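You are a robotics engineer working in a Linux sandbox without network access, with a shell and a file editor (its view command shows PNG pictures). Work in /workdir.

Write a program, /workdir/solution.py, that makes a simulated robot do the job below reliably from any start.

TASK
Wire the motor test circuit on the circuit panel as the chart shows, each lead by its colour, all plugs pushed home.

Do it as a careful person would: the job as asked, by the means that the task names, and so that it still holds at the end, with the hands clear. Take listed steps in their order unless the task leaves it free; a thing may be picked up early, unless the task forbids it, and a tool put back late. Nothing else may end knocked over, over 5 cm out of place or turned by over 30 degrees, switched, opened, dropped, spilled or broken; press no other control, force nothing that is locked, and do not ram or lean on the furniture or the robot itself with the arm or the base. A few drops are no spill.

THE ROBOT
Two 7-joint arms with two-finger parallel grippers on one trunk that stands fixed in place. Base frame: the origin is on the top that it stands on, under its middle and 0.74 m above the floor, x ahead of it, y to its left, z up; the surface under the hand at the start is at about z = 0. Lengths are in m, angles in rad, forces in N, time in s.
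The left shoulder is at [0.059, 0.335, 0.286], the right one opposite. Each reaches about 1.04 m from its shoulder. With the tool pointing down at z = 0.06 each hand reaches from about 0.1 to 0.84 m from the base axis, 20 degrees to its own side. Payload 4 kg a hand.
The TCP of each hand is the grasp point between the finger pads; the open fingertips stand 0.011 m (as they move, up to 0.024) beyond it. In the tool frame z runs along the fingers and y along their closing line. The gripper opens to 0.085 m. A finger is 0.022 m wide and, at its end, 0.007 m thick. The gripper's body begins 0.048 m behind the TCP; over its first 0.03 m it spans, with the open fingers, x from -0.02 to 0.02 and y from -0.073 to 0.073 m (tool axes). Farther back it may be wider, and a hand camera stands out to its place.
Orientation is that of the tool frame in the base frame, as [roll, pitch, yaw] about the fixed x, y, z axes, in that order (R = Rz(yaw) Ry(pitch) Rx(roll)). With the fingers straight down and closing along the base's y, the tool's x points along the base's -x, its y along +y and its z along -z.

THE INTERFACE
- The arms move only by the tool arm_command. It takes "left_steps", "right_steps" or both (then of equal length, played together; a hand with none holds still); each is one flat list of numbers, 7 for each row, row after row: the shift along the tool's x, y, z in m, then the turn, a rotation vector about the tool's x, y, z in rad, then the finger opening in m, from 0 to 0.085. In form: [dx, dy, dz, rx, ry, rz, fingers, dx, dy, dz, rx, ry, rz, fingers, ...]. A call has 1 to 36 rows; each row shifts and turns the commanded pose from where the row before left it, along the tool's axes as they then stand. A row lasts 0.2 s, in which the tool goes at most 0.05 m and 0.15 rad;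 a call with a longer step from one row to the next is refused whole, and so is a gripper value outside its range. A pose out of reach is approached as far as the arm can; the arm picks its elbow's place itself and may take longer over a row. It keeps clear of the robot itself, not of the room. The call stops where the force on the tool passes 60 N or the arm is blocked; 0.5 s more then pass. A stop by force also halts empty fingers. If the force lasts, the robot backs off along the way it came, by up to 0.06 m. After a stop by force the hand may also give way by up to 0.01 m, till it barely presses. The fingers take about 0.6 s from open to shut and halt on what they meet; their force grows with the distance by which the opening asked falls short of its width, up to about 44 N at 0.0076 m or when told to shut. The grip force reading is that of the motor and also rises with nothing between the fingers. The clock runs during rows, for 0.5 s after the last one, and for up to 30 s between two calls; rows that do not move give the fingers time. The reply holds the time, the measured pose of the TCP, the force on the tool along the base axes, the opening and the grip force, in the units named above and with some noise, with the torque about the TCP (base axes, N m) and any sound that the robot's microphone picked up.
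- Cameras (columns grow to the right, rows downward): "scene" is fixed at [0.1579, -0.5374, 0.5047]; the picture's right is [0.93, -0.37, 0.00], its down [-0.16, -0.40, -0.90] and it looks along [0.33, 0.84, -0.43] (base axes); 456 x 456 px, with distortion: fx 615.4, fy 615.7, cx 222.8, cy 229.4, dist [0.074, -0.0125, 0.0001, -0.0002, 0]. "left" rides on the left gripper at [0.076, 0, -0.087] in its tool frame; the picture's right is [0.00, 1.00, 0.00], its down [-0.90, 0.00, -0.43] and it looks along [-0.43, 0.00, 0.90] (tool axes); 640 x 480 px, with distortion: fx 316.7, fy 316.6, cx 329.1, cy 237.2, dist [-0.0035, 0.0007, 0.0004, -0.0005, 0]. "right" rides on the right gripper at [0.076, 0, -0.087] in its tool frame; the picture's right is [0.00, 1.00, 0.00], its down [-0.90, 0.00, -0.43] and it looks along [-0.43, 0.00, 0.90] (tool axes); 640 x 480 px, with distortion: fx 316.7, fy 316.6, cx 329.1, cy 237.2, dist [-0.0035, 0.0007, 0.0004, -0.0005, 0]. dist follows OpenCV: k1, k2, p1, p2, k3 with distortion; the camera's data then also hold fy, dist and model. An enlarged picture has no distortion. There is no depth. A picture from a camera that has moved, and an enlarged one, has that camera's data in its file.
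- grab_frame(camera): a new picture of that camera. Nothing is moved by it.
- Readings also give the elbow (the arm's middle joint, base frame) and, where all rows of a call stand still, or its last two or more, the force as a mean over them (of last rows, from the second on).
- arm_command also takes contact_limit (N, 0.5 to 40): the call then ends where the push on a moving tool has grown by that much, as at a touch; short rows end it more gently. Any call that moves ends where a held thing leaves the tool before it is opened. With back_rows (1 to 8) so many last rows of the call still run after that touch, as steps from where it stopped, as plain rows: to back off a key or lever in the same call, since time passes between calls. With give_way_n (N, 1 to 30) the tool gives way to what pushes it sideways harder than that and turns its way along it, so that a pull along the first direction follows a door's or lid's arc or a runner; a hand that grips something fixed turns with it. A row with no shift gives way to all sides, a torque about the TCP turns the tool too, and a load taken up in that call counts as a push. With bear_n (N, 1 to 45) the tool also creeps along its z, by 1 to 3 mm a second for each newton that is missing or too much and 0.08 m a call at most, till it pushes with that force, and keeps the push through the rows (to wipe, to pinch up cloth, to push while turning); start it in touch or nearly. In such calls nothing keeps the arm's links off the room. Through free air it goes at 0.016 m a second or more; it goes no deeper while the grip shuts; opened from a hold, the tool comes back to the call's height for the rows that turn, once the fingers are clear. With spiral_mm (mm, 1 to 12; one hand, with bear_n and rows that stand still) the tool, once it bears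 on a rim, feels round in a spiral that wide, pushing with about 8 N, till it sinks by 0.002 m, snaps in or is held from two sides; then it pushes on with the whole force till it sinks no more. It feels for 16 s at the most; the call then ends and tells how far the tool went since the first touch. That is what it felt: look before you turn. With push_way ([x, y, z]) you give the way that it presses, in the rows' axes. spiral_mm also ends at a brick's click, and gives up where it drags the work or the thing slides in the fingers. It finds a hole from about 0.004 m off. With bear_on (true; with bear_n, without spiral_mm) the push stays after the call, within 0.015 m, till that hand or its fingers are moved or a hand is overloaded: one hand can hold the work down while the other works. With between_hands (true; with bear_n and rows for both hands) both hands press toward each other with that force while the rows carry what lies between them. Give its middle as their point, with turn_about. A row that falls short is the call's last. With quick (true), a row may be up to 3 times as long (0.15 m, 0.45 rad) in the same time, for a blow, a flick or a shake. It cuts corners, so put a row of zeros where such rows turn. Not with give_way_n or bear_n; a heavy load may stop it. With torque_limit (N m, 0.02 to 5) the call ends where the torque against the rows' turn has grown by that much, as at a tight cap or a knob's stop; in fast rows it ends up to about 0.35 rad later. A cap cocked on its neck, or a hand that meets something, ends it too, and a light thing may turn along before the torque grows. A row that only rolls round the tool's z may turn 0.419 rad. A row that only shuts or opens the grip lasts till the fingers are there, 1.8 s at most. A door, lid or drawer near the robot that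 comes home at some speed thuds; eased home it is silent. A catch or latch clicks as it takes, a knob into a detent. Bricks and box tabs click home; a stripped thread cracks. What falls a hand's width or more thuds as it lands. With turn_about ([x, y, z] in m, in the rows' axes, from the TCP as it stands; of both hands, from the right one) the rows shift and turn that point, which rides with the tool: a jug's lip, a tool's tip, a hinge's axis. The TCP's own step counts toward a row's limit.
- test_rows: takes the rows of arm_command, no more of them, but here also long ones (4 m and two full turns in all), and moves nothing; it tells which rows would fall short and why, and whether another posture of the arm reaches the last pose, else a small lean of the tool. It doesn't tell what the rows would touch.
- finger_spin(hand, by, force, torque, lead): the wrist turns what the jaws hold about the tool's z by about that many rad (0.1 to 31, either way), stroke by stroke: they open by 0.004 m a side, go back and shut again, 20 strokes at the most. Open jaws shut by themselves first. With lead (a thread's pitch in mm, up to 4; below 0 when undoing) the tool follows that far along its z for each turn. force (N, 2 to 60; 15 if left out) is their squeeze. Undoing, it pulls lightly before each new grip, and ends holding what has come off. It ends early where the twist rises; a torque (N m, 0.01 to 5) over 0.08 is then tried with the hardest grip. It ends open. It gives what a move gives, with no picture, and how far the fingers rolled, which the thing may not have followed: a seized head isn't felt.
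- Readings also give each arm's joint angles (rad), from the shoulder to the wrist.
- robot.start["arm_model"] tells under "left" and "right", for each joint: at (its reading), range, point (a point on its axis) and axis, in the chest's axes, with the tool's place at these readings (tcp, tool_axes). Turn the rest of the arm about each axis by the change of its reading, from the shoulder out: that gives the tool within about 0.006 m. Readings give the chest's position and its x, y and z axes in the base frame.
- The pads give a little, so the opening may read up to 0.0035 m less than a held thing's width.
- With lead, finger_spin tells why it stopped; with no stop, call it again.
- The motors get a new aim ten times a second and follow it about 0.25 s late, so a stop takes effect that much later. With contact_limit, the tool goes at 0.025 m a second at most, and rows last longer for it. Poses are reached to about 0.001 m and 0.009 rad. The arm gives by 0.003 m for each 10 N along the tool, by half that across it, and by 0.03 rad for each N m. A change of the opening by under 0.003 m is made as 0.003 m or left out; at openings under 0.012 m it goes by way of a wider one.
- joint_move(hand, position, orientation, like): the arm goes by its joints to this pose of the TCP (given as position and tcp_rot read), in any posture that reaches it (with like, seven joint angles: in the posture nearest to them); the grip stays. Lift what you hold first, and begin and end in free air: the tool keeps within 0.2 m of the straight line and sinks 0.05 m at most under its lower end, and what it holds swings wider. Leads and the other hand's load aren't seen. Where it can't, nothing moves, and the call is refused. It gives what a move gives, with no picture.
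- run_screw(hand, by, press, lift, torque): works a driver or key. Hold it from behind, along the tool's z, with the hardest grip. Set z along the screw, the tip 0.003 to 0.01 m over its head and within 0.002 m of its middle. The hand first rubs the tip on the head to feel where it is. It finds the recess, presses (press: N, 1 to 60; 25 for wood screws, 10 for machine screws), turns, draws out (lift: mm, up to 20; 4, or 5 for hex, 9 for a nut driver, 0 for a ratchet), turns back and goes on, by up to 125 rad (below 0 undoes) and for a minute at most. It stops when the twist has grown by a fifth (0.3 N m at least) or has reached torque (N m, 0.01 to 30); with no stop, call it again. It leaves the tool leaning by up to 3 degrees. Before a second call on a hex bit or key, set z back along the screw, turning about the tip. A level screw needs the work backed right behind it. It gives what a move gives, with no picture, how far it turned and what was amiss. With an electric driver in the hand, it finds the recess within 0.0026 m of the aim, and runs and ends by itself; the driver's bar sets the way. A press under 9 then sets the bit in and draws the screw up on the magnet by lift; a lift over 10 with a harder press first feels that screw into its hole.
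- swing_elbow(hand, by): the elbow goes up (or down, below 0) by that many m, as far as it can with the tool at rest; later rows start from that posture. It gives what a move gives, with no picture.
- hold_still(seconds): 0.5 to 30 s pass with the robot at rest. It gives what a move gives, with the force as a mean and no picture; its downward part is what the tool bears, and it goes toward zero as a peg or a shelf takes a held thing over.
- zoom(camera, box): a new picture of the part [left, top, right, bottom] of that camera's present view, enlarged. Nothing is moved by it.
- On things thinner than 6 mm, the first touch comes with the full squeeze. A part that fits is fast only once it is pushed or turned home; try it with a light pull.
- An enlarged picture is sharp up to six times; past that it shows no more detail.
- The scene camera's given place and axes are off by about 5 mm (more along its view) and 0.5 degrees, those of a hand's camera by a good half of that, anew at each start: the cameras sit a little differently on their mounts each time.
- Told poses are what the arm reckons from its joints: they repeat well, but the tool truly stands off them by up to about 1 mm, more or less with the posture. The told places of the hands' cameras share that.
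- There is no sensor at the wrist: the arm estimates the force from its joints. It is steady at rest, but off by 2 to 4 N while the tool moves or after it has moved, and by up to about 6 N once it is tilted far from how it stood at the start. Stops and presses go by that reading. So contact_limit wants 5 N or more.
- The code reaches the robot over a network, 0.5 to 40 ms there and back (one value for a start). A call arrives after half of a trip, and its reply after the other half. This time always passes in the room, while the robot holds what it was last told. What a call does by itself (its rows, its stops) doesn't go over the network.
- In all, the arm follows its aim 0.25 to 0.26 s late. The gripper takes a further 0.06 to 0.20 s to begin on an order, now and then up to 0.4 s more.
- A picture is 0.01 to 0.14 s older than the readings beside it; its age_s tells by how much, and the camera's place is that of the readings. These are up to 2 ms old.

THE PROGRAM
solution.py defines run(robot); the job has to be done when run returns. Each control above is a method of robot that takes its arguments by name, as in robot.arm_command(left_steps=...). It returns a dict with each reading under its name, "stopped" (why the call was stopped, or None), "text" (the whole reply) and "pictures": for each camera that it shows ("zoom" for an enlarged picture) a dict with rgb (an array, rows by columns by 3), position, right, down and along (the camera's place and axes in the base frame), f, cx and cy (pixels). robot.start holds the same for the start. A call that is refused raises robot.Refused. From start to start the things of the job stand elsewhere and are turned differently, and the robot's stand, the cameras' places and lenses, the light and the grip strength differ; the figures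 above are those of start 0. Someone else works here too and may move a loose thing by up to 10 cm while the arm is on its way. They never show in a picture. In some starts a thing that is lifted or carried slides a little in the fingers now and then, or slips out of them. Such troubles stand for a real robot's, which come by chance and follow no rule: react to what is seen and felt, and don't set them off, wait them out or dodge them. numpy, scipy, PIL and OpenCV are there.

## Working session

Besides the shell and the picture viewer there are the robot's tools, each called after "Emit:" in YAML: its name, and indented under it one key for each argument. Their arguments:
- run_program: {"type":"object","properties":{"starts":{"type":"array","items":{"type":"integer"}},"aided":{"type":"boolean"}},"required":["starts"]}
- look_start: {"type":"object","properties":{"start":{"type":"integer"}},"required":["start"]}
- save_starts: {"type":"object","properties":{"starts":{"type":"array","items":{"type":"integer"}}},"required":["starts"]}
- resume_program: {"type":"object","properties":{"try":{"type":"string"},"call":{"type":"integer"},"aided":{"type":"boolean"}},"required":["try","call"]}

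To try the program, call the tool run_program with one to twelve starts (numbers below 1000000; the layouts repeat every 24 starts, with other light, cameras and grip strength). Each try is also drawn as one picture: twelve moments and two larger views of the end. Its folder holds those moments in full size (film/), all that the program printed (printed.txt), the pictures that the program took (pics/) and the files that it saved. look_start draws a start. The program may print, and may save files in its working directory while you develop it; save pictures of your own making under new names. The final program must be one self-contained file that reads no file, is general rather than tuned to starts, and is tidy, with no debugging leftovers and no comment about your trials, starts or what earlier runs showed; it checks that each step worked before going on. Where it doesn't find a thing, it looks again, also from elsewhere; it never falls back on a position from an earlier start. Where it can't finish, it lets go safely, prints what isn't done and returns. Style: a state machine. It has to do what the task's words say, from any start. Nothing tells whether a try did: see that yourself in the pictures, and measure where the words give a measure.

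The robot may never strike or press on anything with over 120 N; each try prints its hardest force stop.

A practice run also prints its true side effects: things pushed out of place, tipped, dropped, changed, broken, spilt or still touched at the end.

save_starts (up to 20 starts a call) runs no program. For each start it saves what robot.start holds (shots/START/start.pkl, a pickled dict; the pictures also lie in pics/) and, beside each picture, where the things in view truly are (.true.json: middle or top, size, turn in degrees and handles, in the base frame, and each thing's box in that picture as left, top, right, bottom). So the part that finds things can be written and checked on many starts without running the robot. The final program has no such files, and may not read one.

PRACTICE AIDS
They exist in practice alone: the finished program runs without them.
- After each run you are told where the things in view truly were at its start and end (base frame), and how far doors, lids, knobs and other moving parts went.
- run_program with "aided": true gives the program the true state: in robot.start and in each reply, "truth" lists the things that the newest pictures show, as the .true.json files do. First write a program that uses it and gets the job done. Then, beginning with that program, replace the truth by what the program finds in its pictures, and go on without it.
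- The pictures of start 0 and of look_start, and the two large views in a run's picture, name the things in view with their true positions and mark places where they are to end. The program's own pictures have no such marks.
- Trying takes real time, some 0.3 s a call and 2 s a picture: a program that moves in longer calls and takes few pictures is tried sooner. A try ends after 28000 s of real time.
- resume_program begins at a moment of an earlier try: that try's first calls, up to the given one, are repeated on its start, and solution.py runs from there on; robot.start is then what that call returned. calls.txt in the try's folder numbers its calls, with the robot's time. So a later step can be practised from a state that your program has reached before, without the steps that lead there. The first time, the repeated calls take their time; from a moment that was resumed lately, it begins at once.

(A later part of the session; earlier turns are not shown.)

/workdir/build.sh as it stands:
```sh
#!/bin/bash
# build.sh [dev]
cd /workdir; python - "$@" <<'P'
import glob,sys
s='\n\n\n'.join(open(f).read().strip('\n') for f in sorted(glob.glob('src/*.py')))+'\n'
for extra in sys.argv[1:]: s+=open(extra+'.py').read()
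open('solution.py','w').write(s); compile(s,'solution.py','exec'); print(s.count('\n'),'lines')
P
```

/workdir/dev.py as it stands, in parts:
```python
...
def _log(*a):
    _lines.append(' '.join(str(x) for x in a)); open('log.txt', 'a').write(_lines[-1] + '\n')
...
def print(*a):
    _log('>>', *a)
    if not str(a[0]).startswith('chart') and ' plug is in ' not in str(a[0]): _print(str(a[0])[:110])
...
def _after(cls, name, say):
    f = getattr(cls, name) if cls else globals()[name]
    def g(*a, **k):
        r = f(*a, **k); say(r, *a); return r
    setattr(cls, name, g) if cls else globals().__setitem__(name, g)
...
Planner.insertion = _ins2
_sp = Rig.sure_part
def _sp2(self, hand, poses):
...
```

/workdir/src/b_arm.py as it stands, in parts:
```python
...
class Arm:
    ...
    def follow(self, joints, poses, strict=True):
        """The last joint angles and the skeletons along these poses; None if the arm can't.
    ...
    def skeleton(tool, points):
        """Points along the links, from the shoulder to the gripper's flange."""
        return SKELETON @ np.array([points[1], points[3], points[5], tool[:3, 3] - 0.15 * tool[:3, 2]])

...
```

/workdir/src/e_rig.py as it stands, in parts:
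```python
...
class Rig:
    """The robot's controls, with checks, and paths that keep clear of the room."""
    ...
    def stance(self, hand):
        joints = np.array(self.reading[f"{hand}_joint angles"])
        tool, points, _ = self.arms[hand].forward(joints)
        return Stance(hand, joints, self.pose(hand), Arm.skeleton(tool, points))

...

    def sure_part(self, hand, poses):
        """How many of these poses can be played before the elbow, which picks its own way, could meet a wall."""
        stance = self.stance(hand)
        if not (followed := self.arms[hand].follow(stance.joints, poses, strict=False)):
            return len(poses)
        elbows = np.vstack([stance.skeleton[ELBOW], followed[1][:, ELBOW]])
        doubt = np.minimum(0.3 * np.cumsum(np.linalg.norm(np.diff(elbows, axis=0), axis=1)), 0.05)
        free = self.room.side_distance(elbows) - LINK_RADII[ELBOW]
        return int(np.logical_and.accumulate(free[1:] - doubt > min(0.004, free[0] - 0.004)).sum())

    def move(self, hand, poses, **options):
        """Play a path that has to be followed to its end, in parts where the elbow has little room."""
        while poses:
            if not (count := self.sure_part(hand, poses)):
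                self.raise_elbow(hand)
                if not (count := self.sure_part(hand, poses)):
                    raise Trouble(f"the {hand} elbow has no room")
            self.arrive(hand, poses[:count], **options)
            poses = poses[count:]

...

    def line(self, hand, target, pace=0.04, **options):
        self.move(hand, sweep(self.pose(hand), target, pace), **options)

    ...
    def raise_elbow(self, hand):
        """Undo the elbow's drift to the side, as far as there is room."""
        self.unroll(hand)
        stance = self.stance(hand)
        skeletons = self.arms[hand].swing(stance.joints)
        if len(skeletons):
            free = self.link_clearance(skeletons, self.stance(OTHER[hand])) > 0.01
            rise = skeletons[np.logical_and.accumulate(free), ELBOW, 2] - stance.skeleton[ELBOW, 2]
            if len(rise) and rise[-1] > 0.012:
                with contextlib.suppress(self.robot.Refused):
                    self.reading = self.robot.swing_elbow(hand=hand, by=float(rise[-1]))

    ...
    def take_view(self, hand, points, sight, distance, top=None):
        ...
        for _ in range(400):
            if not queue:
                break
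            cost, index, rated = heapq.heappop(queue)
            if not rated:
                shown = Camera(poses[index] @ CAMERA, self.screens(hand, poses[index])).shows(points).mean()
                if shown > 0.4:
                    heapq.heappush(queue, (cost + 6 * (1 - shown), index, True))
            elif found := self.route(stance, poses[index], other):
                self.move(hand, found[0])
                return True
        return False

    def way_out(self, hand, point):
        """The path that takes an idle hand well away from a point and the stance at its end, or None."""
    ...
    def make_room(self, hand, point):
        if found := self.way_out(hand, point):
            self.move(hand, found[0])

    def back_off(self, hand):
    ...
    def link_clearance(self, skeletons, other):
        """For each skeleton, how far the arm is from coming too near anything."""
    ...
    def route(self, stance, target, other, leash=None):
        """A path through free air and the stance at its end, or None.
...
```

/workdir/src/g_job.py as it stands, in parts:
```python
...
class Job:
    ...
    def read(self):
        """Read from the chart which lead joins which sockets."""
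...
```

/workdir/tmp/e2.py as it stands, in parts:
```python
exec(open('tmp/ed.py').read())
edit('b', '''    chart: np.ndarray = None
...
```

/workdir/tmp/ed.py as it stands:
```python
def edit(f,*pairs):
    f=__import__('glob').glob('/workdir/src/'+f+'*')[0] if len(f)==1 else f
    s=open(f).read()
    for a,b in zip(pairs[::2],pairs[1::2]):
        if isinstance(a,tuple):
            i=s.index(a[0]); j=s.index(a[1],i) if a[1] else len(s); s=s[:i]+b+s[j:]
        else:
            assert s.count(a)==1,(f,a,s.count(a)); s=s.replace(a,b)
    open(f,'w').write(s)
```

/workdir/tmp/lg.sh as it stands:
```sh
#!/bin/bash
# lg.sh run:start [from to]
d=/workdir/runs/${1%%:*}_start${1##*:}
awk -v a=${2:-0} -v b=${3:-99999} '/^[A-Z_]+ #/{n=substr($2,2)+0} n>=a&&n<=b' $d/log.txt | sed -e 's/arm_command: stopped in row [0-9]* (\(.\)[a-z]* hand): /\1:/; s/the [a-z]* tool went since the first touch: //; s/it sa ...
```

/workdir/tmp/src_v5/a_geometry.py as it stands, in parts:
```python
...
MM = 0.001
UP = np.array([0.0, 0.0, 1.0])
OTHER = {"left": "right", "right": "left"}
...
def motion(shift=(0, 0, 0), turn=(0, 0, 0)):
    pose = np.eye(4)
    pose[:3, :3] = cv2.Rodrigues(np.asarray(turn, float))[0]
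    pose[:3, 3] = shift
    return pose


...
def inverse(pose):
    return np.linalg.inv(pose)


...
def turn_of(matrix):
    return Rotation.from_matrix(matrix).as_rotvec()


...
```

```bash
cd /workdir; export OMP_NUM_THREADS=1 OPENBLAS_NUM_THREADS=1; cat > tmp/t49.py <<'E'
exec(open('/workdir/tmp/lib.py').read())
D=pickle.load(open('/workdir/tmp/moves_all.pkl','rb')); F={(m['r'],m['n']):m for m in pickle.load(open('/workdir/tmp/moves_feat.pkl','rb'))}
hi=np.array([3.054,2.199,3.054,2.531,3.054,2.042,3.054]); lo=np.array([-3.054,-2.199,-3.054,0.035,-3.054,-2.042,-3.054])
k=0
for m in D:
    f=F.get((m[0],m[1]))
    if not f: continue
    Q=f['Q']; lim=np.minimum(Q-lo,hi-Q).min(0); dq=np.abs(np.diff(Q,axis=0)).max(0)
    if lim[[0,2,4,6]].min()>0.45 and f['e']>0.02 and k<40:
        k+=1; print(m[0],m[1],m[2][0],len(Q),'e%.0f'%(f['e']*1000),'dq',dq.round(2),'trav',(Q[-1]-Q[0]).round(1),'diff',(f['j1']-Q[-1]).round(2))
E
python tmp/t49.py | cut -c1-200
```

```text
015:10 24 r 17 e50 dq [0.05 0.1  0.07 0.06 0.15 0.07 0.2 ] trav [ 0.4  0.8 -0.4  0.6 -1.6 -0.6  1.9] diff [-0.24 -0.02 -0.32 -0.01  0.05 -0.16 -0.05]
015:10 73 r 15 e23 dq [0.03 0.09 0.04 0.04 0.21 0.11 0.18] trav [ 0.2  0.8  0.   0.3 -1.5 -1.1  0.9] diff [-0.19 -0.01 -0.23 -0.01  0.04 -0.07 -0.03]
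015:10 104 r 15 e71 dq [0.06 0.06 0.04 0.03 0.13 0.06 0.23] trav [-0.7  0.2 -0.3  0.3 -1.2 -0.4  2.5] diff [-0.35  0.02 -0.46 -0.01  0.09 -0.23 -0.08]
015:10 185 r 14 e40 dq [0.14 0.07 0.03 0.03 0.26 0.11 0.24] trav [-1.1  0.3 -0.1 -0.  -1.7  0.3  1.3] diff [-0.19 -0.01 -0.26 -0.01  0.04 -0.13 -0.04]
015:10 334 r 16 e58 dq [0.17 0.06 0.07 0.03 0.3  0.09 0.28] trav [-1.3  0.3 -0.1 -0.1 -1.8  0.1  1.4] diff [-0.27  0.04 -0.37 -0.01  0.09 -0.18 -0.08]
015:11 11 r 17 e31 dq [0.04 0.11 0.11 0.02 0.1  0.09 0.13] trav [-0.  -1.   1.4  0.   0.6  0.6  1.3] diff [ 0.05 -0.06 -0.04 -0.    0.02  0.07 -0.07]
015:11 190 r 12 e33 dq [0.08 0.1  0.11 0.03 0.23 0.16 0.34] trav [ 0.4 -0.7  0.5 -0.2 -0.6  1.4  1.6] diff [ 0.09 -0.04 -0.02  0.    0.01  0.04 -0.1 ]
015:11 198 l 8 e40 dq [0.15 0.05 0.01 0.06 0.15 0.08 0.27] trav [-0.8  0.1  0.  -0.2 -0.8  0.1  1.4] diff [-0.27  0.03 -0.35 -0.01  0.12 -0.04 -0.14]
015:11 226 r 10 e32 dq [0.11 0.05 0.04 0.03 0.24 0.08 0.21] trav [-0.7  0.1  0.1 -0.1 -1.2 -0.3  1.2] diff [-0.29  0.02 -0.35 -0.    0.12 -0.09 -0.1 ]
015:11 247 l 25 e22 dq [0.12 0.08 0.08 0.05 0.12 0.06 0.28] trav [ 0.5  0.3 -0.6 -0.3  0.8 -0.3 -4.5] diff [ 0.14 -0.02  0.18  0.01 -0.2   0.01  0.2 ]
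015:11 394 l 8 e35 dq [0.13 0.04 0.02 0.05 0.07 0.07 0.23] trav [-0.7  0.1 -0.1 -0.2 -0.4  0.3  1.3] diff [-0.21 -0.03 -0.29 -0.    0.09 -0.05 -0.1 ]
015:11 819 l 12 e25 dq [0.02 0.07 0.17 0.09 0.13 0.09 0.11] trav [ 0.1 -0.6 -0.9  0.6 -0.9 -0.7 -1. ] diff [-0.05 -0.05  0.02  0.   -0.06  0.07  0.08]
015:14 31 r 17 e50 dq [0.08 0.08 0.12 0.05 0.3  0.1  0.37] trav [ 0.4  1.   0.  -0.3 -2.5 -0.5  3.3] diff [ 0.16  0.06  0.24  0.    0.08  0.11 -0.16]
015:14 321 l 12 e25 dq [0.15 0.13 0.11 0.07 0.14 0.11 0.26] trav [ 0.7  0.7 -0.   0.4  0.7 -0.7 -1.4] diff [ 0.1  -0.04  0.14  0.   -0.11 -0.04  0.12]
015:14 328 r 6 e38 dq [0.17 0.12 0.25 0.21 0.16 0.24 0.11] trav [-0.4  0.4 -0.8 -0.8  0.3  0.9  0.1] diff [ 0.07 -0.07  0.2   0.01 -0.32 -0.06  0.22]
015:15 134 l 8 e34 dq [0.08 0.05 0.02 0.03 0.03 0.01 0.21] trav [-0.5  0.2 -0.1  0.1 -0.1  0.1  1.2] diff [-0.18 -0.03 -0.24 -0.    0.02 -0.07 -0.08]
015:15 203 l 17 e48 dq [0.11 0.06 0.05 0.04 0.15 0.08 0.26] trav [ 0.9  0.3  0.4 -0.2  1.2 -0.4 -2.2] diff [ 0.2   0.01  0.27  0.01 -0.36 -0.03  0.36]
015:15 251 l 8 e22 dq [0.1  0.05 0.01 0.06 0.09 0.08 0.24] trav [-0.5  0.2 -0.1 -0.3 -0.3  0.4  1.2] diff [-0.14  0.01 -0.17 -0.    0.05 -0.02 -0.06]
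015:15 252 r 6 e36 dq [0.16 0.11 0.23 0.22 0.14 0.24 0.11] trav [-0.4  0.3 -0.8 -0.8  0.3  0.9  0.1] diff [ 0.07 -0.07  0.2   0.01 -0.31 -0.05  0.19]
015:15 353 r 8 e20 dq [0.22 0.12 0.31 0.16 0.2  0.19 0.23] trav [-0.8  0.4 -1.3 -0.8  0.6  1.   0.6] diff [ 0.03 -0.04  0.1  -0.   -0.14 -0.04  0.08]
015:4 11 r 16 e56 dq [0.09 0.14 0.22 0.02 0.13 0.1  0.25] trav [ 0.1 -0.3  2.1  0.   0.   0.1  2. ] diff [ 0.12 -0.13 -0.    0.    0.14  0.06 -0.2 ]
015:4 92 l 9 e44 dq [0.1  0.04 0.05 0.11 0.13 0.11 0.24] trav [ 0.5  0.   0.2 -0.7  0.6  0.7 -1.2] diff [ 0.16 -0.09  0.31 -0.   -0.12  0.02  0.14]
015:4 113 l 9 e56 dq [0.12 0.05 0.05 0.13 0.19 0.14 0.33] trav [ 0.4 -0.1  0.2 -0.9  0.7  0.8 -1.4] diff [ 0.17 -0.12  0.37 -0.   -0.16  0.03  0.18]
015:4 135 l 9 e59 dq [0.12 0.05 0.05 0.13 0.2  0.14 0.33] trav [ 0.4 -0.1  0.2 -0.9  0.7  0.8 -1.3] diff [ 0.18 -0.13  0.37 -0.01 -0.16  0.04  0.19]
015:4 445 l 14 e44 dq [0.06 0.02 0.04 0.06 0.09 0.02 0.05] trav [ 0.6 -0.1 -0.2  0.6 -0.6  0.1 -0.6] diff [-0.03  0.1  -0.13  0.01  0.06 -0.14 -0.01]
015:8 33 r 17 e45 dq [0.08 0.08 0.11 0.05 0.28 0.09 0.34] trav [ 0.3  1.   0.  -0.3 -2.5 -0.4  3.3] diff [ 0.14  0.06  0.22  0.    0.08  0.11 -0.15]
019:11 448 l 12 e56 dq [0.47 0.15 0.51 0.03 0.14 0.07 0.28] trav [-1.3 -0.1 -1.7  0.  -0.2 -0.4 -0.8] diff [ 0.12 -0.12  0.22 -0.01 -0.16  0.12  0.19]
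021:12 238 r 6 e26 dq [0.13 0.1  0.2  0.21 0.12 0.22 0.08] trav [-0.3  0.3 -0.7 -0.8  0.2  0.9  0.1] diff [ 0.05 -0.05  0.13  0.   -0.22 -0.03  0.14]
021:16 25 r 17 e51 dq [0.07 0.07 0.1  0.04 0.28 0.08 0.34] trav [ 0.4  0.8  0.1 -0.3 -2.3 -0.6  3.2] diff [ 0.21  0.07  0.3   0.01  0.09  0.15 -0.14]
021:16 161 l 13 e36 dq [0.14 0.17 0.17 0.06 0.12 0.06 0.26] trav [-0.2 -1.   1.3  0.   0.   0.4  1.7] diff [ 0.11 -0.04  0.   -0.    0.06  0.04 -0.12]
021:16 199 r 8 e27 dq [0.31 0.08 0.34 0.05 0.09 0.14 0.07] trav [-1.3 -0.2 -1.4  0.2  0.2  0.7 -0.1] diff [ 0.01 -0.06  0.07  0.   -0.25 -0.03  0.24]
021:16 208 l 8 e59 dq [0.19 0.11 0.08 0.14 0.11 0.14 0.39] trav [-0.9  0.3  0.3 -0.5 -0.5  0.5  1.7] diff [-0.29  0.01 -0.41 -0.01  0.14 -0.06 -0.18]
021:16 250 r 7 e27 dq [0.22 0.08 0.43 0.15 0.11 0.33 0.11] trav [-0.3  0.2 -0.7 -0.3  0.2  0.5  0.1] diff [ 0.07 -0.03  0.15  0.01 -0.21 -0.07  0.14]
021:16 345 r 6 e23 dq [0.32 0.05 0.33 0.03 0.09 0.15 0.07] trav [-1.1 -0.1 -1.1  0.1  0.1  0.5 -0. ] diff [ 0.02 -0.05  0.07  0.   -0.24 -0.02  0.24]
021:16 361 l 10 e45 dq [0.1  0.08 0.02 0.07 0.18 0.08 0.24] trav [-0.8  0.2  0.1  0.4 -1.1  0.   1.5] diff [-0.27  0.02 -0.35 -0.01  0.03 -0.14 -0.08]
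021:17 136 r 10 e59 dq [0.21 0.06 0.33 0.13 0.17 0.27 0.14] trav [ 0.6  0.1  0.9  0.4 -0.5 -1.1 -0.1] diff [-0.18 -0.02 -0.27 -0.01 -0.08  0.01  0.26]
021:17 166 r 8 e24 dq [0.14 0.09 0.17 0.23 0.13 0.22 0.15] trav [-0.4  0.3 -0.7 -1.1  0.3  1.3  0.6] diff [ 0.06 -0.03  0.18  0.   -0.19 -0.02  0.09]
021:17 201 r 7 e29 dq [0.08 0.1  0.16 0.3  0.05 0.28 0.08] trav [-0.   0.3 -0.4 -1.2 -0.   1.3 -0.1] diff [ 0.08 -0.03  0.24  0.01 -0.25 -0.03  0.1 ]
021:17 211 l 9 e26 dq [0.11 0.06 0.02 0.09 0.15 0.1  0.26] trav [-0.7 -0.2 -0.1  0.6 -0.8 -0.4  1.3] diff [-0.22  0.03 -0.27 -0.01  0.06 -0.07 -0.08]
021:17 229 l 16 e58 dq [0.12 0.06 0.06 0.05 0.08 0.08 0.26] trav [ 0.9  0.6 -0.1  0.2  0.7 -0.8 -2.4] diff [ 0.28 -0.04  0.39  0.01 -0.31 -0.04  0.3 ]
```

```bash
cd /workdir; sed -n 76,183p src/a_geometry.py
```

```text
def frame(origin, z, x):
    """The pose at origin with this z axis, and with its x axis as near to x as it can be."""
    z = unit(np.asarray(z, float))
    x = across(x, z)
    pose = np.eye(4)
    pose[:3] = np.column_stack([x, np.cross(z, x), z, origin])
    return pose


def motion(shift=(0, 0, 0), turn=(0, 0, 0)):
    pose = np.eye(4)
    pose[:3, :3] = cv2.Rodrigues(np.asarray(turn, float))[0]
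    pose[:3, 3] = shift
    return pose


def on_table(x, y, yaw):
    return motion((x, y, 0), (0, 0, yaw))


def shifted(pose, offset):
    moved = pose.copy()
    moved[:3, 3] += offset
    return moved


def inverse(pose):
    return np.linalg.inv(pose)


def place(pose, points):
    return np.asarray(points) @ pose[:3, :3].T + pose[:3, 3]


def turn_of(matrix):
    return Rotation.from_matrix(matrix).as_rotvec()


def gap(a, b):
    """Distance and angle (rad) between two poses."""
    cosine = (np.trace(a[:3, :3].T @ b[:3, :3]) - 1) / 2
    return np.linalg.norm(a[:3, 3] - b[:3, 3]), np.arccos(np.clip(cosine, -1, 1))


def box_distance(points, boxes):
    """Signed distance from each point to the nearest of the boxes, given as (low, high)."""
    x, y, z = (np.abs(points[..., axis, None] - boxes[:, :, axis].mean(1)) - np.ptp(boxes[:, :, axis], axis=1) / 2
               for axis in range(3))
    outside = np.sqrt(np.maximum(x, 0) ** 2 + np.maximum(y, 0) ** 2 + np.maximum(z, 0) ** 2)
    return (outside + np.minimum(np.maximum(np.maximum(x, y), z), 0)).min(-1)


def segment_distance(points, a, b):
    share = np.clip((points - a) @ (b - a) / ((b - a) @ (b - a)), 0, 1)
    return np.linalg.norm(points - a - share[..., None] * (b - a), axis=-1)


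def box_points(boxes, spacing):
    """Points along the edges of the boxes."""
    found = []
    for low, high in boxes:
        counts = np.ceil((high - low) / spacing).astype(int) + 1
        grid = np.stack(np.meshgrid(*map(np.linspace, low, high, counts)), -1).reshape(-1, 3)
        found.append(grid[(np.isclose(grid, low) | np.isclose(grid, high)).sum(1) >= 2])
    return np.vstack(found)


def tilt_and_yaw(pose):
    """A tool's orientation as a tilt from straight down, and a yaw before that tilt."""
    z = pose[:3, 2]
    axis = np.cross(-UP, z)
    tilt = axis * np.arctan2(np.linalg.norm(axis), -z[2]) / max(np.linalg.norm(axis), 1e-9)
    return tilt, np.radians(azimuth(Rotation.from_rotvec(-tilt).apply(pose[:3, 0])))


def sweep(start, end, pace=0.04, long_way=False):
    """Poses, one for each row, that lead straight from start to end and ease in and out."""
    (tilt0, yaw0), (tilt1, yaw1) = tilt_and_yaw(start), tilt_and_yaw(end)
    yaw = (yaw1 - yaw0 + np.pi) % (2 * np.pi) - np.pi
    if long_way:
        yaw -= np.copysign(2 * np.pi, yaw)
    rows = max(gap(start, end)[0] / pace, np.hypot(yaw, np.linalg.norm(tilt1 - tilt0)) / 0.125)
    steps = np.r_[0.5, np.ones(int(rows)), 0.5] if rows > 1 else np.ones(1)
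    share = (np.cumsum(steps) / steps.sum())[:, None]
    turns = (Rotation.from_rotvec(tilt0 + share * (tilt1 - tilt0))
             * Rotation.from_rotvec((yaw0 + share * yaw) * UP))
    poses = np.tile(np.eye(4), (len(share), 1, 1))
    poses[:, :3, :3] = turns.as_matrix() @ np.diag([1.0, -1.0, -1.0])
    poses[:, :3, 3] = start[:3, 3] + share * (end[:3, 3] - start[:3, 3])
    return list(poses)


def chain(*poses, pace=0.025):
    return [step for a, b in zip(poses, poses[1:]) for step in sweep(a, b, pace)]


def climb(score, start, spread, rounds=12, crowd=120):
    """The parameters near start at which score, a function of many of them at once, is highest."""
    noise = np.random.default_rng(0).standard_normal((rounds, crowd // 2, len(start)))
    middle, cover = np.array(start, float), np.diag(np.square(spread))
    for draws in noise:
        steps = np.vstack([draws, -draws]) @ np.linalg.cholesky(cover).T
        best = steps[np.argsort(-score(middle + steps))[:crowd // 7]]
        middle = middle + best.mean(0)
        cover = 0.8 * best.T @ best / len(best) + 0.2 * cover
    return middle
```

```bash
cd /workdir; export OMP_NUM_THREADS=1 OPENBLAS_NUM_THREADS=1; python - <<'E'
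exec(open('tmp/ed.py').read())
edit('e','''    def sure_part(self, hand, poses):''','''    def paced(self, hand, poses):
        """A path with more poses where a joint would have to turn so fast that the elbow takes another way."""
        joints, path = self.stance(hand).joints, [self.pose(hand)]
        for pose in poses:
            before, joints = joints, (self.arms[hand].follow(joints, [pose], strict=False) or [joints])[0]
            step, count = inverse(path[-1]) @ pose, int(np.abs(joints - before).max() / 0.165) + 1
            path += [path[-1] @ motion(share * step[:3, 3], share * turn_of(step[:3, :3]))
                     for share in np.arange(1, count + 1) / count]
        return path[1:]

    def sure_part(self, hand, poses):''',
'''np.minimum(0.3 * np.cumsum(np.linalg.norm(np.diff(elbows, axis=0), axis=1)), 0.05)''','''np.minimum(0.2 * np.cumsum(np.linalg.norm(np.diff(elbows, axis=0), axis=1)), 0.035)''',
'''        while poses:
''','''        poses = self.paced(hand, poses)
        while poses:
''',
'''            free = self.link_clearance(skeletons, self.stance(OTHER[hand])) > 0.01
''','''            free = self.link_clearance(np.concatenate([stance.skeleton[None], skeletons]), self.stance(OTHER[hand]))
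            free = free[1:] > min(free[0] - MM, 0.01)
''',
'''            elif found := self.route(stance, poses[index], other):
                self.move(hand, found[0])
                return True
''','''            elif found := self.route(stance, poses[index], other):
                return self.attempt(hand, found[0])
''',
'''        if found := self.way_out(hand, point):
            self.move(hand, found[0])
''','''        if found := self.way_out(hand, point):
            self.attempt(hand, found[0])
''',
'''    def line(self, hand, target, pace=0.04, **options):''','''    def attempt(self, hand, poses):
        """Play a path that may be given up on the way; tells whether the hand got to its end."""
        try:
            self.move(hand, poses)
        except Trouble:
            return False
        return True

    def line(self, hand, target, pace=0.04, **options):''')
edit('dev.py','''_sp = Rig.sure_part''','''_after(Rig, 'attempt', lambda r, s, h, *a: r or _log('   GAVE UP', h))
_sp = Rig.sure_part''')
E
./build.sh dev
```

```text
2512 lines
```

Emit:
run_program:
  starts: [28,29,35,39,40,43]
  aided: true

```text
start 28: the program ran to its end; ended at 677 s after 373 calls; force stops 0; side effects: none; picture: runs/027_start28/film.png
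truly, at the start (base frame, m): red patch lead middle [0.414, 0.403, 0.002]; red plug middle [0.31, 0.363, 0.006], turned -57.0 degrees; red plug middle [0.328, 0.334, 0.006], turned -57.0 degrees; yellow patch lead middle [0.528, 0.278, 0.002]; yellow plug middle [0.418, 0.267, 0.006], turned -75.0 degrees; yellow plug middle [0.427, 0.234, 0.006], turned -75.0 degrees; blue patch lead middle [0.362, 0.137, 0.002]; blue plug middle [0.256, 0.148, 0.006], turned -96.0 degrees; blue plug middle [0.252, 0.114, 0.006], turned -96.0 degrees; green patch lead middle [0.537, 0.064, 0.002]; green plug middle [0.445, 0.127, 0.006], turned -116.0 degrees; green plug middle [0.431, 0.096, 0.006], turned -116.0 degrees; circuit panel middle [0.274, -0.094, 0.028], turned -101.0 degrees; wiring chart middle [0.542, -0.226, 0.133], turned -94.0 degrees
truly, at the end (base frame, m): red patch lead middle [0.304, -0.021, 0.081]; red plug middle [0.302, -0.116, 0.05], turned -110.0 degrees; red plug middle [0.324, 0.002, 0.05], turned -94.0 degrees; yellow patch lead middle [0.264, -0.011, 0.075]; yellow plug middle [0.218, -0.065, 0.05], turned -13.0 degrees; yellow plug middle [0.308, -0.083, 0.05], turned 35.0 degrees; blue patch lead middle [0.162, -0.147, 0.058]; blue plug middle [0.201, -0.149, 0.05], turned 62.0 degrees; blue plug middle [0.211, -0.099, 0.05], turned 121.0 degrees; green patch lead middle [0.281, -0.126, 0.119]; green plug middle [0.195, -0.183, 0.05], turned 144.0 degrees; green plug middle [0.318, -0.032, 0.05], turned -85.0 degrees; circuit panel middle [0.274, -0.093, 0.028], turned -101.0 degrees; wiring chart middle [0.542, -0.226, 0.133], turned -94.0 degrees
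hand_over: the right hand has no free way
done: all plugs are home
t=677 calls=373

start 29: the program ran to its end; ended at 849 s after 471 calls; force stops 0; side effects: none; picture: runs/027_start29/film.png
truly, at the start (base frame, m): red patch lead middle [0.347, 0.249, 0.002]; red plug middle [0.262, 0.319, 0.006], turned -118.0 degrees; red plug middle [0.244, 0.291, 0.006], turned -121.0 degrees; yellow patch lead middle [0.321, 0.143, 0.002]; yellow plug middle [0.212, 0.157, 0.006], turned -88.0 degrees; yellow plug middle [0.212, 0.123, 0.006], turned -88.0 degrees; blue patch lead middle [0.381, 0.28, 0.004]; blue plug middle [0.282, 0.234, 0.006], turned -58.0 degrees; blue plug middle [0.301, 0.202, 0.006], turned -53.0 degrees; green patch lead middle [0.56, 0.101, 0.002]; green plug middle [0.449, 0.106, 0.006], turned -84.0 degrees; green plug middle [0.453, 0.072, 0.006], turned -84.0 degrees; circuit panel middle [0.25, -0.1, 0.028], turned -116.0 degrees; wiring chart middle [0.541, -0.268, 0.133], turned -92.0 degrees
truly, at the end (base frame, m): red patch lead middle [0.346, -0.099, 0.099]; red plug middle [0.27, -0.128, 0.05], turned -176.0 degrees; red plug middle [0.322, -0.02, 0.05], turned -107.0 degrees; yellow patch lead middle [0.229, -0.116, 0.065]; yellow plug middle [0.202, -0.058, 0.05], turned -55.0 degrees; yellow plug middle [0.285, -0.098, 0.051], turned -107.0 degrees; blue patch lead middle [0.204, -0.124, 0.065]; blue plug middle [0.165, -0.136, 0.05], turned 141.0 degrees; blue plug middle [0.187, -0.089, 0.05], turned 42.0 degrees; green patch lead middle [0.215, -0.117, 0.072]; green plug middle [0.307, -0.051, 0.052], turned 71.0 degrees; circuit panel middle [0.25, -0.1, 0.028], turned -116.0 degrees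; teal t-shirt middle [0.282, -0.707, 0.044], its own corners (two of the hem, then the upper outer ends) [[0.274, -0.613, 0.004], [0.301, -0.717, 0.002], [0.153, -0.626, 0.012], [0.342, -0.638, 0.001]], the middle of its top edge [0.25, -0.818, 0.004], 12% lying open; wiring chart middle [0.541, -0.268, 0.133], turned -92.0 degrees
done: all plugs are home
t=849 calls=471

start 35: the program ran to its end; ended at 1749 s after 1138 calls; force stops 0; side effects: cp blue a is still touched; picture: runs/027_start35/film.png
truly, at the start (base frame, m): red patch lead middle [0.346, 0.35, 0.002]; red plug middle [0.237, 0.331, 0.006], turned -72.0 degrees; red plug middle [0.247, 0.299, 0.006], turned -72.0 degrees; yellow patch lead middle [0.467, 0.297, 0.002]; yellow plug middle [0.358, 0.276, 0.006], turned -70.0 degrees; yellow plug middle [0.369, 0.244, 0.006], turned -70.0 degrees; blue patch lead middle [0.357, 0.207, 0.002]; blue plug middle [0.248, 0.195, 0.006], turned -75.0 degrees; blue plug middle [0.256, 0.162, 0.006], turned -75.0 degrees; green patch lead middle [0.438, 0.13, 0.002]; green plug middle [0.328, 0.141, 0.006], turned -87.0 degrees; green plug middle [0.33, 0.107, 0.006], turned -87.0 degrees; circuit panel middle [0.225, -0.079, 0.028], turned -103.0 degrees; wiring chart middle [0.542, -0.206, 0.133], turned -91.0 degrees
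truly, at the end (base frame, m): red patch lead middle [0.358, 0.203, 0.01]; red plug middle [0.339, 0.278, 0.007], turned 35.0 degrees; red plug middle [0.325, 0.125, 0.006], turned 72.0 degrees; yellow patch lead middle [0.338, 0.022, 0.039]; yellow plug middle [0.267, -0.073, 0.045], turned 21.0 degrees; yellow plug middle [0.422, 0.046, 0.006], turned 167.0 degrees; blue patch lead middle [0.211, -0.086, 0.043]; blue plug middle [0.054, -0.014, 0.051], turned -120.0 degrees; blue plug middle [0.245, -0.178, 0.018], turned -62.0 degrees; green patch lead middle [0.439, 0.127, 0.002]; green plug middle [0.327, 0.138, 0.005], turned -87.0 degrees; green plug middle [0.334, 0.098, 0.006], turned -93.0 degrees; circuit panel middle [0.203, -0.07, 0.028], turned 8.0 degrees; wiring chart middle [0.542, -0.206, 0.133], turned -91.0 degrees
insert: the right hand did not arrive (stopped in row 32 (right hand): the held thing left the tool; the comma
insert: the yellow plug did not go into SWITCH 1
insert: the red plug did not go into BATTERY +
insert: the red plug did not go into BATTERY +
insert: the red plug did not go into BATTERY +
insert: the red plug did not go into BATTERY +
shove: the fingers did not shut on the red plug alone
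insert: the red plug did not go into BATTERY +
hand_over: the right hand did not arrive (stopped in row 7 (left hand): the held thing left the tool; the comm
insert: the red plug did not go into BATTERY +
insert: the yellow plug did not go into SWITCH 1
insert: the yellow plug did not go into SWITCH 1
insert: the yellow plug did not go into SWITCH 1
not done: red plug in BATTERY +, red plug in SWITCH 2, yellow plug in SWITCH 1, yellow plug in METER +, green 
t=1749 calls=1138

start 39: the program ran to its end; ended at 837 s after 483 calls; force stops 0; side effects: none; picture: runs/027_start39/film.png
truly, at the start (base frame, m): red patch lead middle [0.393, 0.597, 0.002]; red plug middle [0.285, 0.575, 0.006], turned -70.0 degrees; red plug middle [0.296, 0.543, 0.006], turned -70.0 degrees; yellow patch lead middle [0.362, 0.322, 0.002]; yellow plug middle [0.271, 0.385, 0.006], turned -116.0 degrees; yellow plug middle [0.256, 0.354, 0.006], turned -116.0 degrees; blue patch lead middle [0.579, 0.451, 0.002]; blue plug middle [0.469, 0.461, 0.006], turned -87.0 degrees; blue plug middle [0.471, 0.427, 0.006], turned -87.0 degrees; green patch lead middle [0.573, 0.359, 0.002]; green plug middle [0.462, 0.364, 0.006], turned -84.0 degrees; green plug middle [0.466, 0.33, 0.006], turned -84.0 degrees; wiring chart middle [0.591, 0.087, 0.133], turned -86.0 degrees; circuit panel middle [0.304, 0.165, 0.028], turned -96.0 degrees
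truly, at the end (base frame, m): red patch lead middle [0.306, 0.184, 0.079]; red plug middle [0.324, 0.147, 0.05], turned -44.0 degrees; red plug middle [0.332, 0.267, 0.05], turned -85.0 degrees; yellow patch lead middle [0.296, 0.21, 0.068]; yellow plug middle [0.326, 0.181, 0.05], turned -36.0 degrees; yellow plug middle [0.234, 0.187, 0.05], turned -123.0 degrees; blue patch lead middle [0.245, 0.146, 0.08]; blue plug middle [0.229, 0.101, 0.05], turned -30.0 degrees; blue plug middle [0.232, 0.153, 0.05], turned 62.0 degrees; green patch lead middle [0.291, 0.172, 0.086]; green plug middle [0.226, 0.067, 0.05], turned 154.0 degrees; green plug middle [0.329, 0.233, 0.05], turned -86.0 degrees; circuit panel middle [0.294, 0.166, 0.028], turned -94.0 degrees; wiring chart middle [0.591, 0.087, 0.133], turned -86.0 degrees
hand_over: the yellow plug is not offered well
insert: the red plug did not go into SWITCH 2
done: all plugs are home
t=837 calls=483

start 40: the program ran to its end; ended at 844 s after 447 calls; force stops 0; side effects: none; picture: runs/027_start40/film.png
truly, at the start (base frame, m): red patch lead middle [0.385, 0.592, 0.002]; red plug middle [0.291, 0.649, 0.006], turned -112.0 degrees; red plug middle [0.278, 0.617, 0.006], turned -112.0 degrees; yellow patch lead middle [0.334, 0.529, 0.002]; yellow plug middle [0.223, 0.521, 0.006], turned -77.0 degrees; yellow plug middle [0.231, 0.488, 0.006], turned -77.0 degrees; blue patch lead middle [0.334, 0.43, 0.002]; blue plug middle [0.227, 0.407, 0.006], turned -68.0 degrees; blue plug middle [0.239, 0.375, 0.006], turned -70.0 degrees; green patch lead middle [0.402, 0.41, 0.004]; green plug middle [0.297, 0.459, 0.006], turned -110.0 degrees; green plug middle [0.294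, 0.414, 0.006], turned -106.0 degrees; wiring chart middle [0.545, 0.125, 0.133], turned -94.0 degrees; circuit panel middle [0.253, 0.178, 0.028], turned -76.0 degrees
truly, at the end (base frame, m): red patch lead middle [0.285, 0.212, 0.068]; red plug middle [0.287, 0.169, 0.05], turned -49.0 degrees; red plug middle [0.258, 0.285, 0.05], turned -30.0 degrees; yellow patch lead middle [0.237, 0.253, 0.071]; yellow plug middle [0.189, 0.18, 0.05], turned -83.0 degrees; yellow plug middle [0.279, 0.202, 0.05], turned -30.0 degrees; blue patch lead middle [0.231, 0.111, 0.065]; blue plug middle [0.197, 0.147, 0.05], turned 90.0 degrees; blue plug middle [0.21, 0.096, 0.05], turned -80.0 degrees; green patch lead middle [0.216, 0.161, 0.073]; green plug middle [0.266, 0.252, 0.05], turned -115.0 degrees; green plug middle [0.218, 0.063, 0.05], turned -114.0 degrees; circuit panel middle [0.252, 0.178, 0.028], turned -76.0 degrees; wiring chart middle [0.545, 0.125, 0.133], turned -94.0 degrees
done: all plugs are home
t=844 calls=447

start 43: the program ran to its end; ended at 674 s after 383 calls; force stops 0; side effects: none; picture: runs/027_start43/film.png
truly, at the start (base frame, m): red patch lead middle [0.441, 0.608, 0.002]; red plug middle [0.331, 0.612, 0.006], turned -84.0 degrees; red plug middle [0.335, 0.579, 0.006], turned -84.0 degrees; yellow patch lead middle [0.367, 0.501, 0.003]; yellow plug middle [0.261, 0.536, 0.005], turned -103.0 degrees; yellow plug middle [0.264, 0.523, 0.005], turned -108.0 degrees; blue patch lead middle [0.327, 0.453, 0.005]; blue plug middle [0.243, 0.402, 0.006], turned 111.0 degrees; blue plug middle [0.245, 0.373, 0.005], turned 138.0 degrees; green patch lead middle [0.469, 0.341, 0.002]; green plug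 middle [0.369, 0.387, 0.006], turned -108.0 degrees; green plug middle [0.358, 0.355, 0.006], turned -108.0 degrees; wiring chart middle [0.599, 0.098, 0.133], turned -89.0 degrees; circuit panel middle [0.326, 0.169, 0.028], turned -103.0 degrees
truly, at the end (base frame, m): red patch lead middle [0.414, 0.197, 0.074]; red plug middle [0.353, 0.145, 0.05], turned 83.0 degrees; red plug middle [0.379, 0.262, 0.05], turned -95.0 degrees; yellow patch lead middle [0.357, 0.229, 0.079]; yellow plug middle [0.27, 0.199, 0.05], turned -111.0 degrees; yellow plug middle [0.36, 0.179, 0.05], turned 168.0 degrees; blue patch lead middle [0.281, 0.096, 0.072]; blue plug middle [0.251, 0.115, 0.05], turned -36.0 degrees; blue plug middle [0.263, 0.166, 0.05], turned 117.0 degrees; green patch lead middle [0.33, 0.141, 0.07]; green plug middle [0.244, 0.082, 0.05], turned -76.0 degrees; green plug middle [0.372, 0.229, 0.05], turned -148.0 degrees; circuit panel middle [0.326, 0.169, 0.028], turned -103.0 degrees; wiring chart middle [0.599, 0.098, 0.133], turned -89.0 degrees
hand_over: the right hand has no free way
done: all plugs are home
t=674 calls=383
```

```bash
cd /workdir; sed -i 's/ | grep -v "touch/ | grep -v "^ part \\|touch/' tmp/lg.sh; tmp/lg.sh 027:35 0 420; grep "panel \[" runs/027_start35/log.txt | uniq | awk '{print $2,$3,$4,$5}' | uniq | head -20 | tr '\n' ';'
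```

```text
SURVEY#0
CALIBRATE#4 | unroll left [-1.3 -0.2 -2.2 1.9 -0.3 1. 0.8] [ 0.8 0.1 -0.3 1.8 -0.1 1.1 0.5] | cal rms 0.034 [12, 11, 12, 11, 12, 12]
READ#18
WATCH#20 | blue METER - [0.247 0.159 0.006] az -165 el 0 m 0.62 ('left', 1, 10, 0, 0, 0.007) True
APPROACH#27 | [0.247 0.159 0.006] az -165 el 0 m 0.59 err [ 0.6 -0.2 -0.5]
HAND_OVER#34 | meet (0, 20) | held a79 d1 m 0.61 err [ 0.8 -0.2 0.2]
INSERT#44 | held a2 d13 m 0.65 err [1.8 0. 1. ] | p16.7 | p16.5 | p16.5 | p16.5 | p16.5 | p16.3 | p16.5 | p16.5 | p16.4 | feel False cam -28 | held a7 d5 m 0.71 err [ 0.2 -0.3 1.1] | held a8 d0 m 0.68 err [ 1.1 -0.6 0.9] | stroke | p16.9 | p17.0 | p16.3 | p16.9 | p16.8 | p17.1 | p17.1 | p13.0 | home False n4 [-1.6 1.2 9.6] | #117 r:the held thing left the tool [] |>> insert: the right hand did not arrive (stopped in 
WATCH#119 | panel? [226. -79.] -102.9 | yellow SWITCH 1 [0.362 0.241 0.006] az -159 el 0 m 0.62 ('left', 1, 0, 0, 0, 0.007) True
APPROACH#126 | [0.361 0.24 0.006] az -160 el 0 m 0.59 err [ 0.8 -0.4 -0.5]
HAND_OVER#132 | meet (0, 20) | held a90 d0 m 0.69 err [ 0.6 -0.9 0.1]
INSERT#143 | panel? [226. -79.] -102.9 | panel? [226. -79.] -102.9 | panel? [226. -79.] -102.9 | panel? [226. -79.] -102.9 | panel? [226. -79.] -102.9 | panel? [226. -79.] -102.9 | panel? [226. -79.] -102.9 | panel? [226. -79.] -102.9 | panel? [226. -79.] -102.9 | panel? [226. -79.] -102.9 | panel? [226. -79.] -102.9 | panel? [226. -79.] -102.9 | panel? [226. -79.] -102.9 | panel? [226. -79.] -102.9 | panel? [226. -7
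RECOVER#206 | panel? [226. -79.] -102.9 | panel? [226. -79.] -102.9
LAY_DOWN#212
WATCH#219 | panel? [226. -79.] -102.9 | red BATTERY + [0.24 0.296 0.006] az -161 el 0 m 0.65 ('left', 1, 20, -8, 0, 0.007) True
APPROACH#228 | [0.239 0.296 0.006] az -161 el 0 m 0.55 err [ 0.6 -0.3 -0.5]
HAND_OVER#234 | meet (0, 10) | held a69 d1 m 0.57 err [ 0.8 -0.2 -0.1]
INSERT#245 | panel? [226. -79.] -102.9 | panel? [226. -79.] -102.9 | panel? [226. -79.] -102.9 | panel? [226. -79.] -102.9 | panel? [226. -79.] -102.9 | panel? [226. -79.] -102.9 | panel? [226. -79.] -102.9 | panel? [226. -79.] -102.9 | panel? [226. -79.] -102.9 | panel? [226. -79.] -102.9 | panel? [226. -79.] -102.9 | panel? [226. -79.] -102.9 | panel? [226. -79.] -102.9 | panel? [226. -79.] -102.9 | panel? [226. -7
RECOVER#305 | panel? [226. -79.] -102.9 | panel? [226. -79.] -102.9
LAY_DOWN#312
WATCH#319 | panel? [226. -79.] -102.9 | red BATTERY + [0.207 0.213 0.006] az 175 el 0 m 0.59 ('left', 1, 20, 0, 0, 0.007) True
APPROACH#327 | [0.207 0.213 0.006] az 175 el 0 m 0.58 err [ 0.3 -0.2 -0.5]
HAND_OVER#333 | meet (0, 10) | held a69 d1 m 0.61 err [ 0.4 -1. 1.9]
INSERT#344 | panel? [226. -79.] -102.9 | panel? [226. -79.] -102.9 | panel? [226. -79.] -102.9 | panel? [226. -79.] -102.9 | panel? [226. -79.] -102.9 | panel? [226. -79.] -102.9 | panel? [226. -79.] -102.9 | panel? [226. -79.] -102.9 | panel? [226. -79.] -102.9 | panel? [226. -79.] -102.9 | panel? [226. -79.] -102.9 | panel? [226. -79.] -102.9 | panel? [226. -79.] -102.9 | panel? [226. -79.] -102.9 | panel? [226. -7
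RECOVER#405 | panel? [226. -79.] -102.9 | panel? [226. -79.] -102.9
LAY_DOWN#411
WATCH#416 | unroll left [ 1.5 0.4 1.3 1.5 -0.2 1.6 -1.8] [ 0.6 0.2 -0.1 1.3 0.2 1.8 -2.3] | panel? [226. -79.] -102.9 | red BATTERY + [0.241 0.133 0.009] az 27 el 0 m 0.64 ('left', 1, 0, 0, 0, 0.007) True

[225.5 -78.7] -102.9 ;[225.8 -79. ] -102.9;[225.7 -78.8] -102.9 ;[226. -79.] -102.9 ;
```

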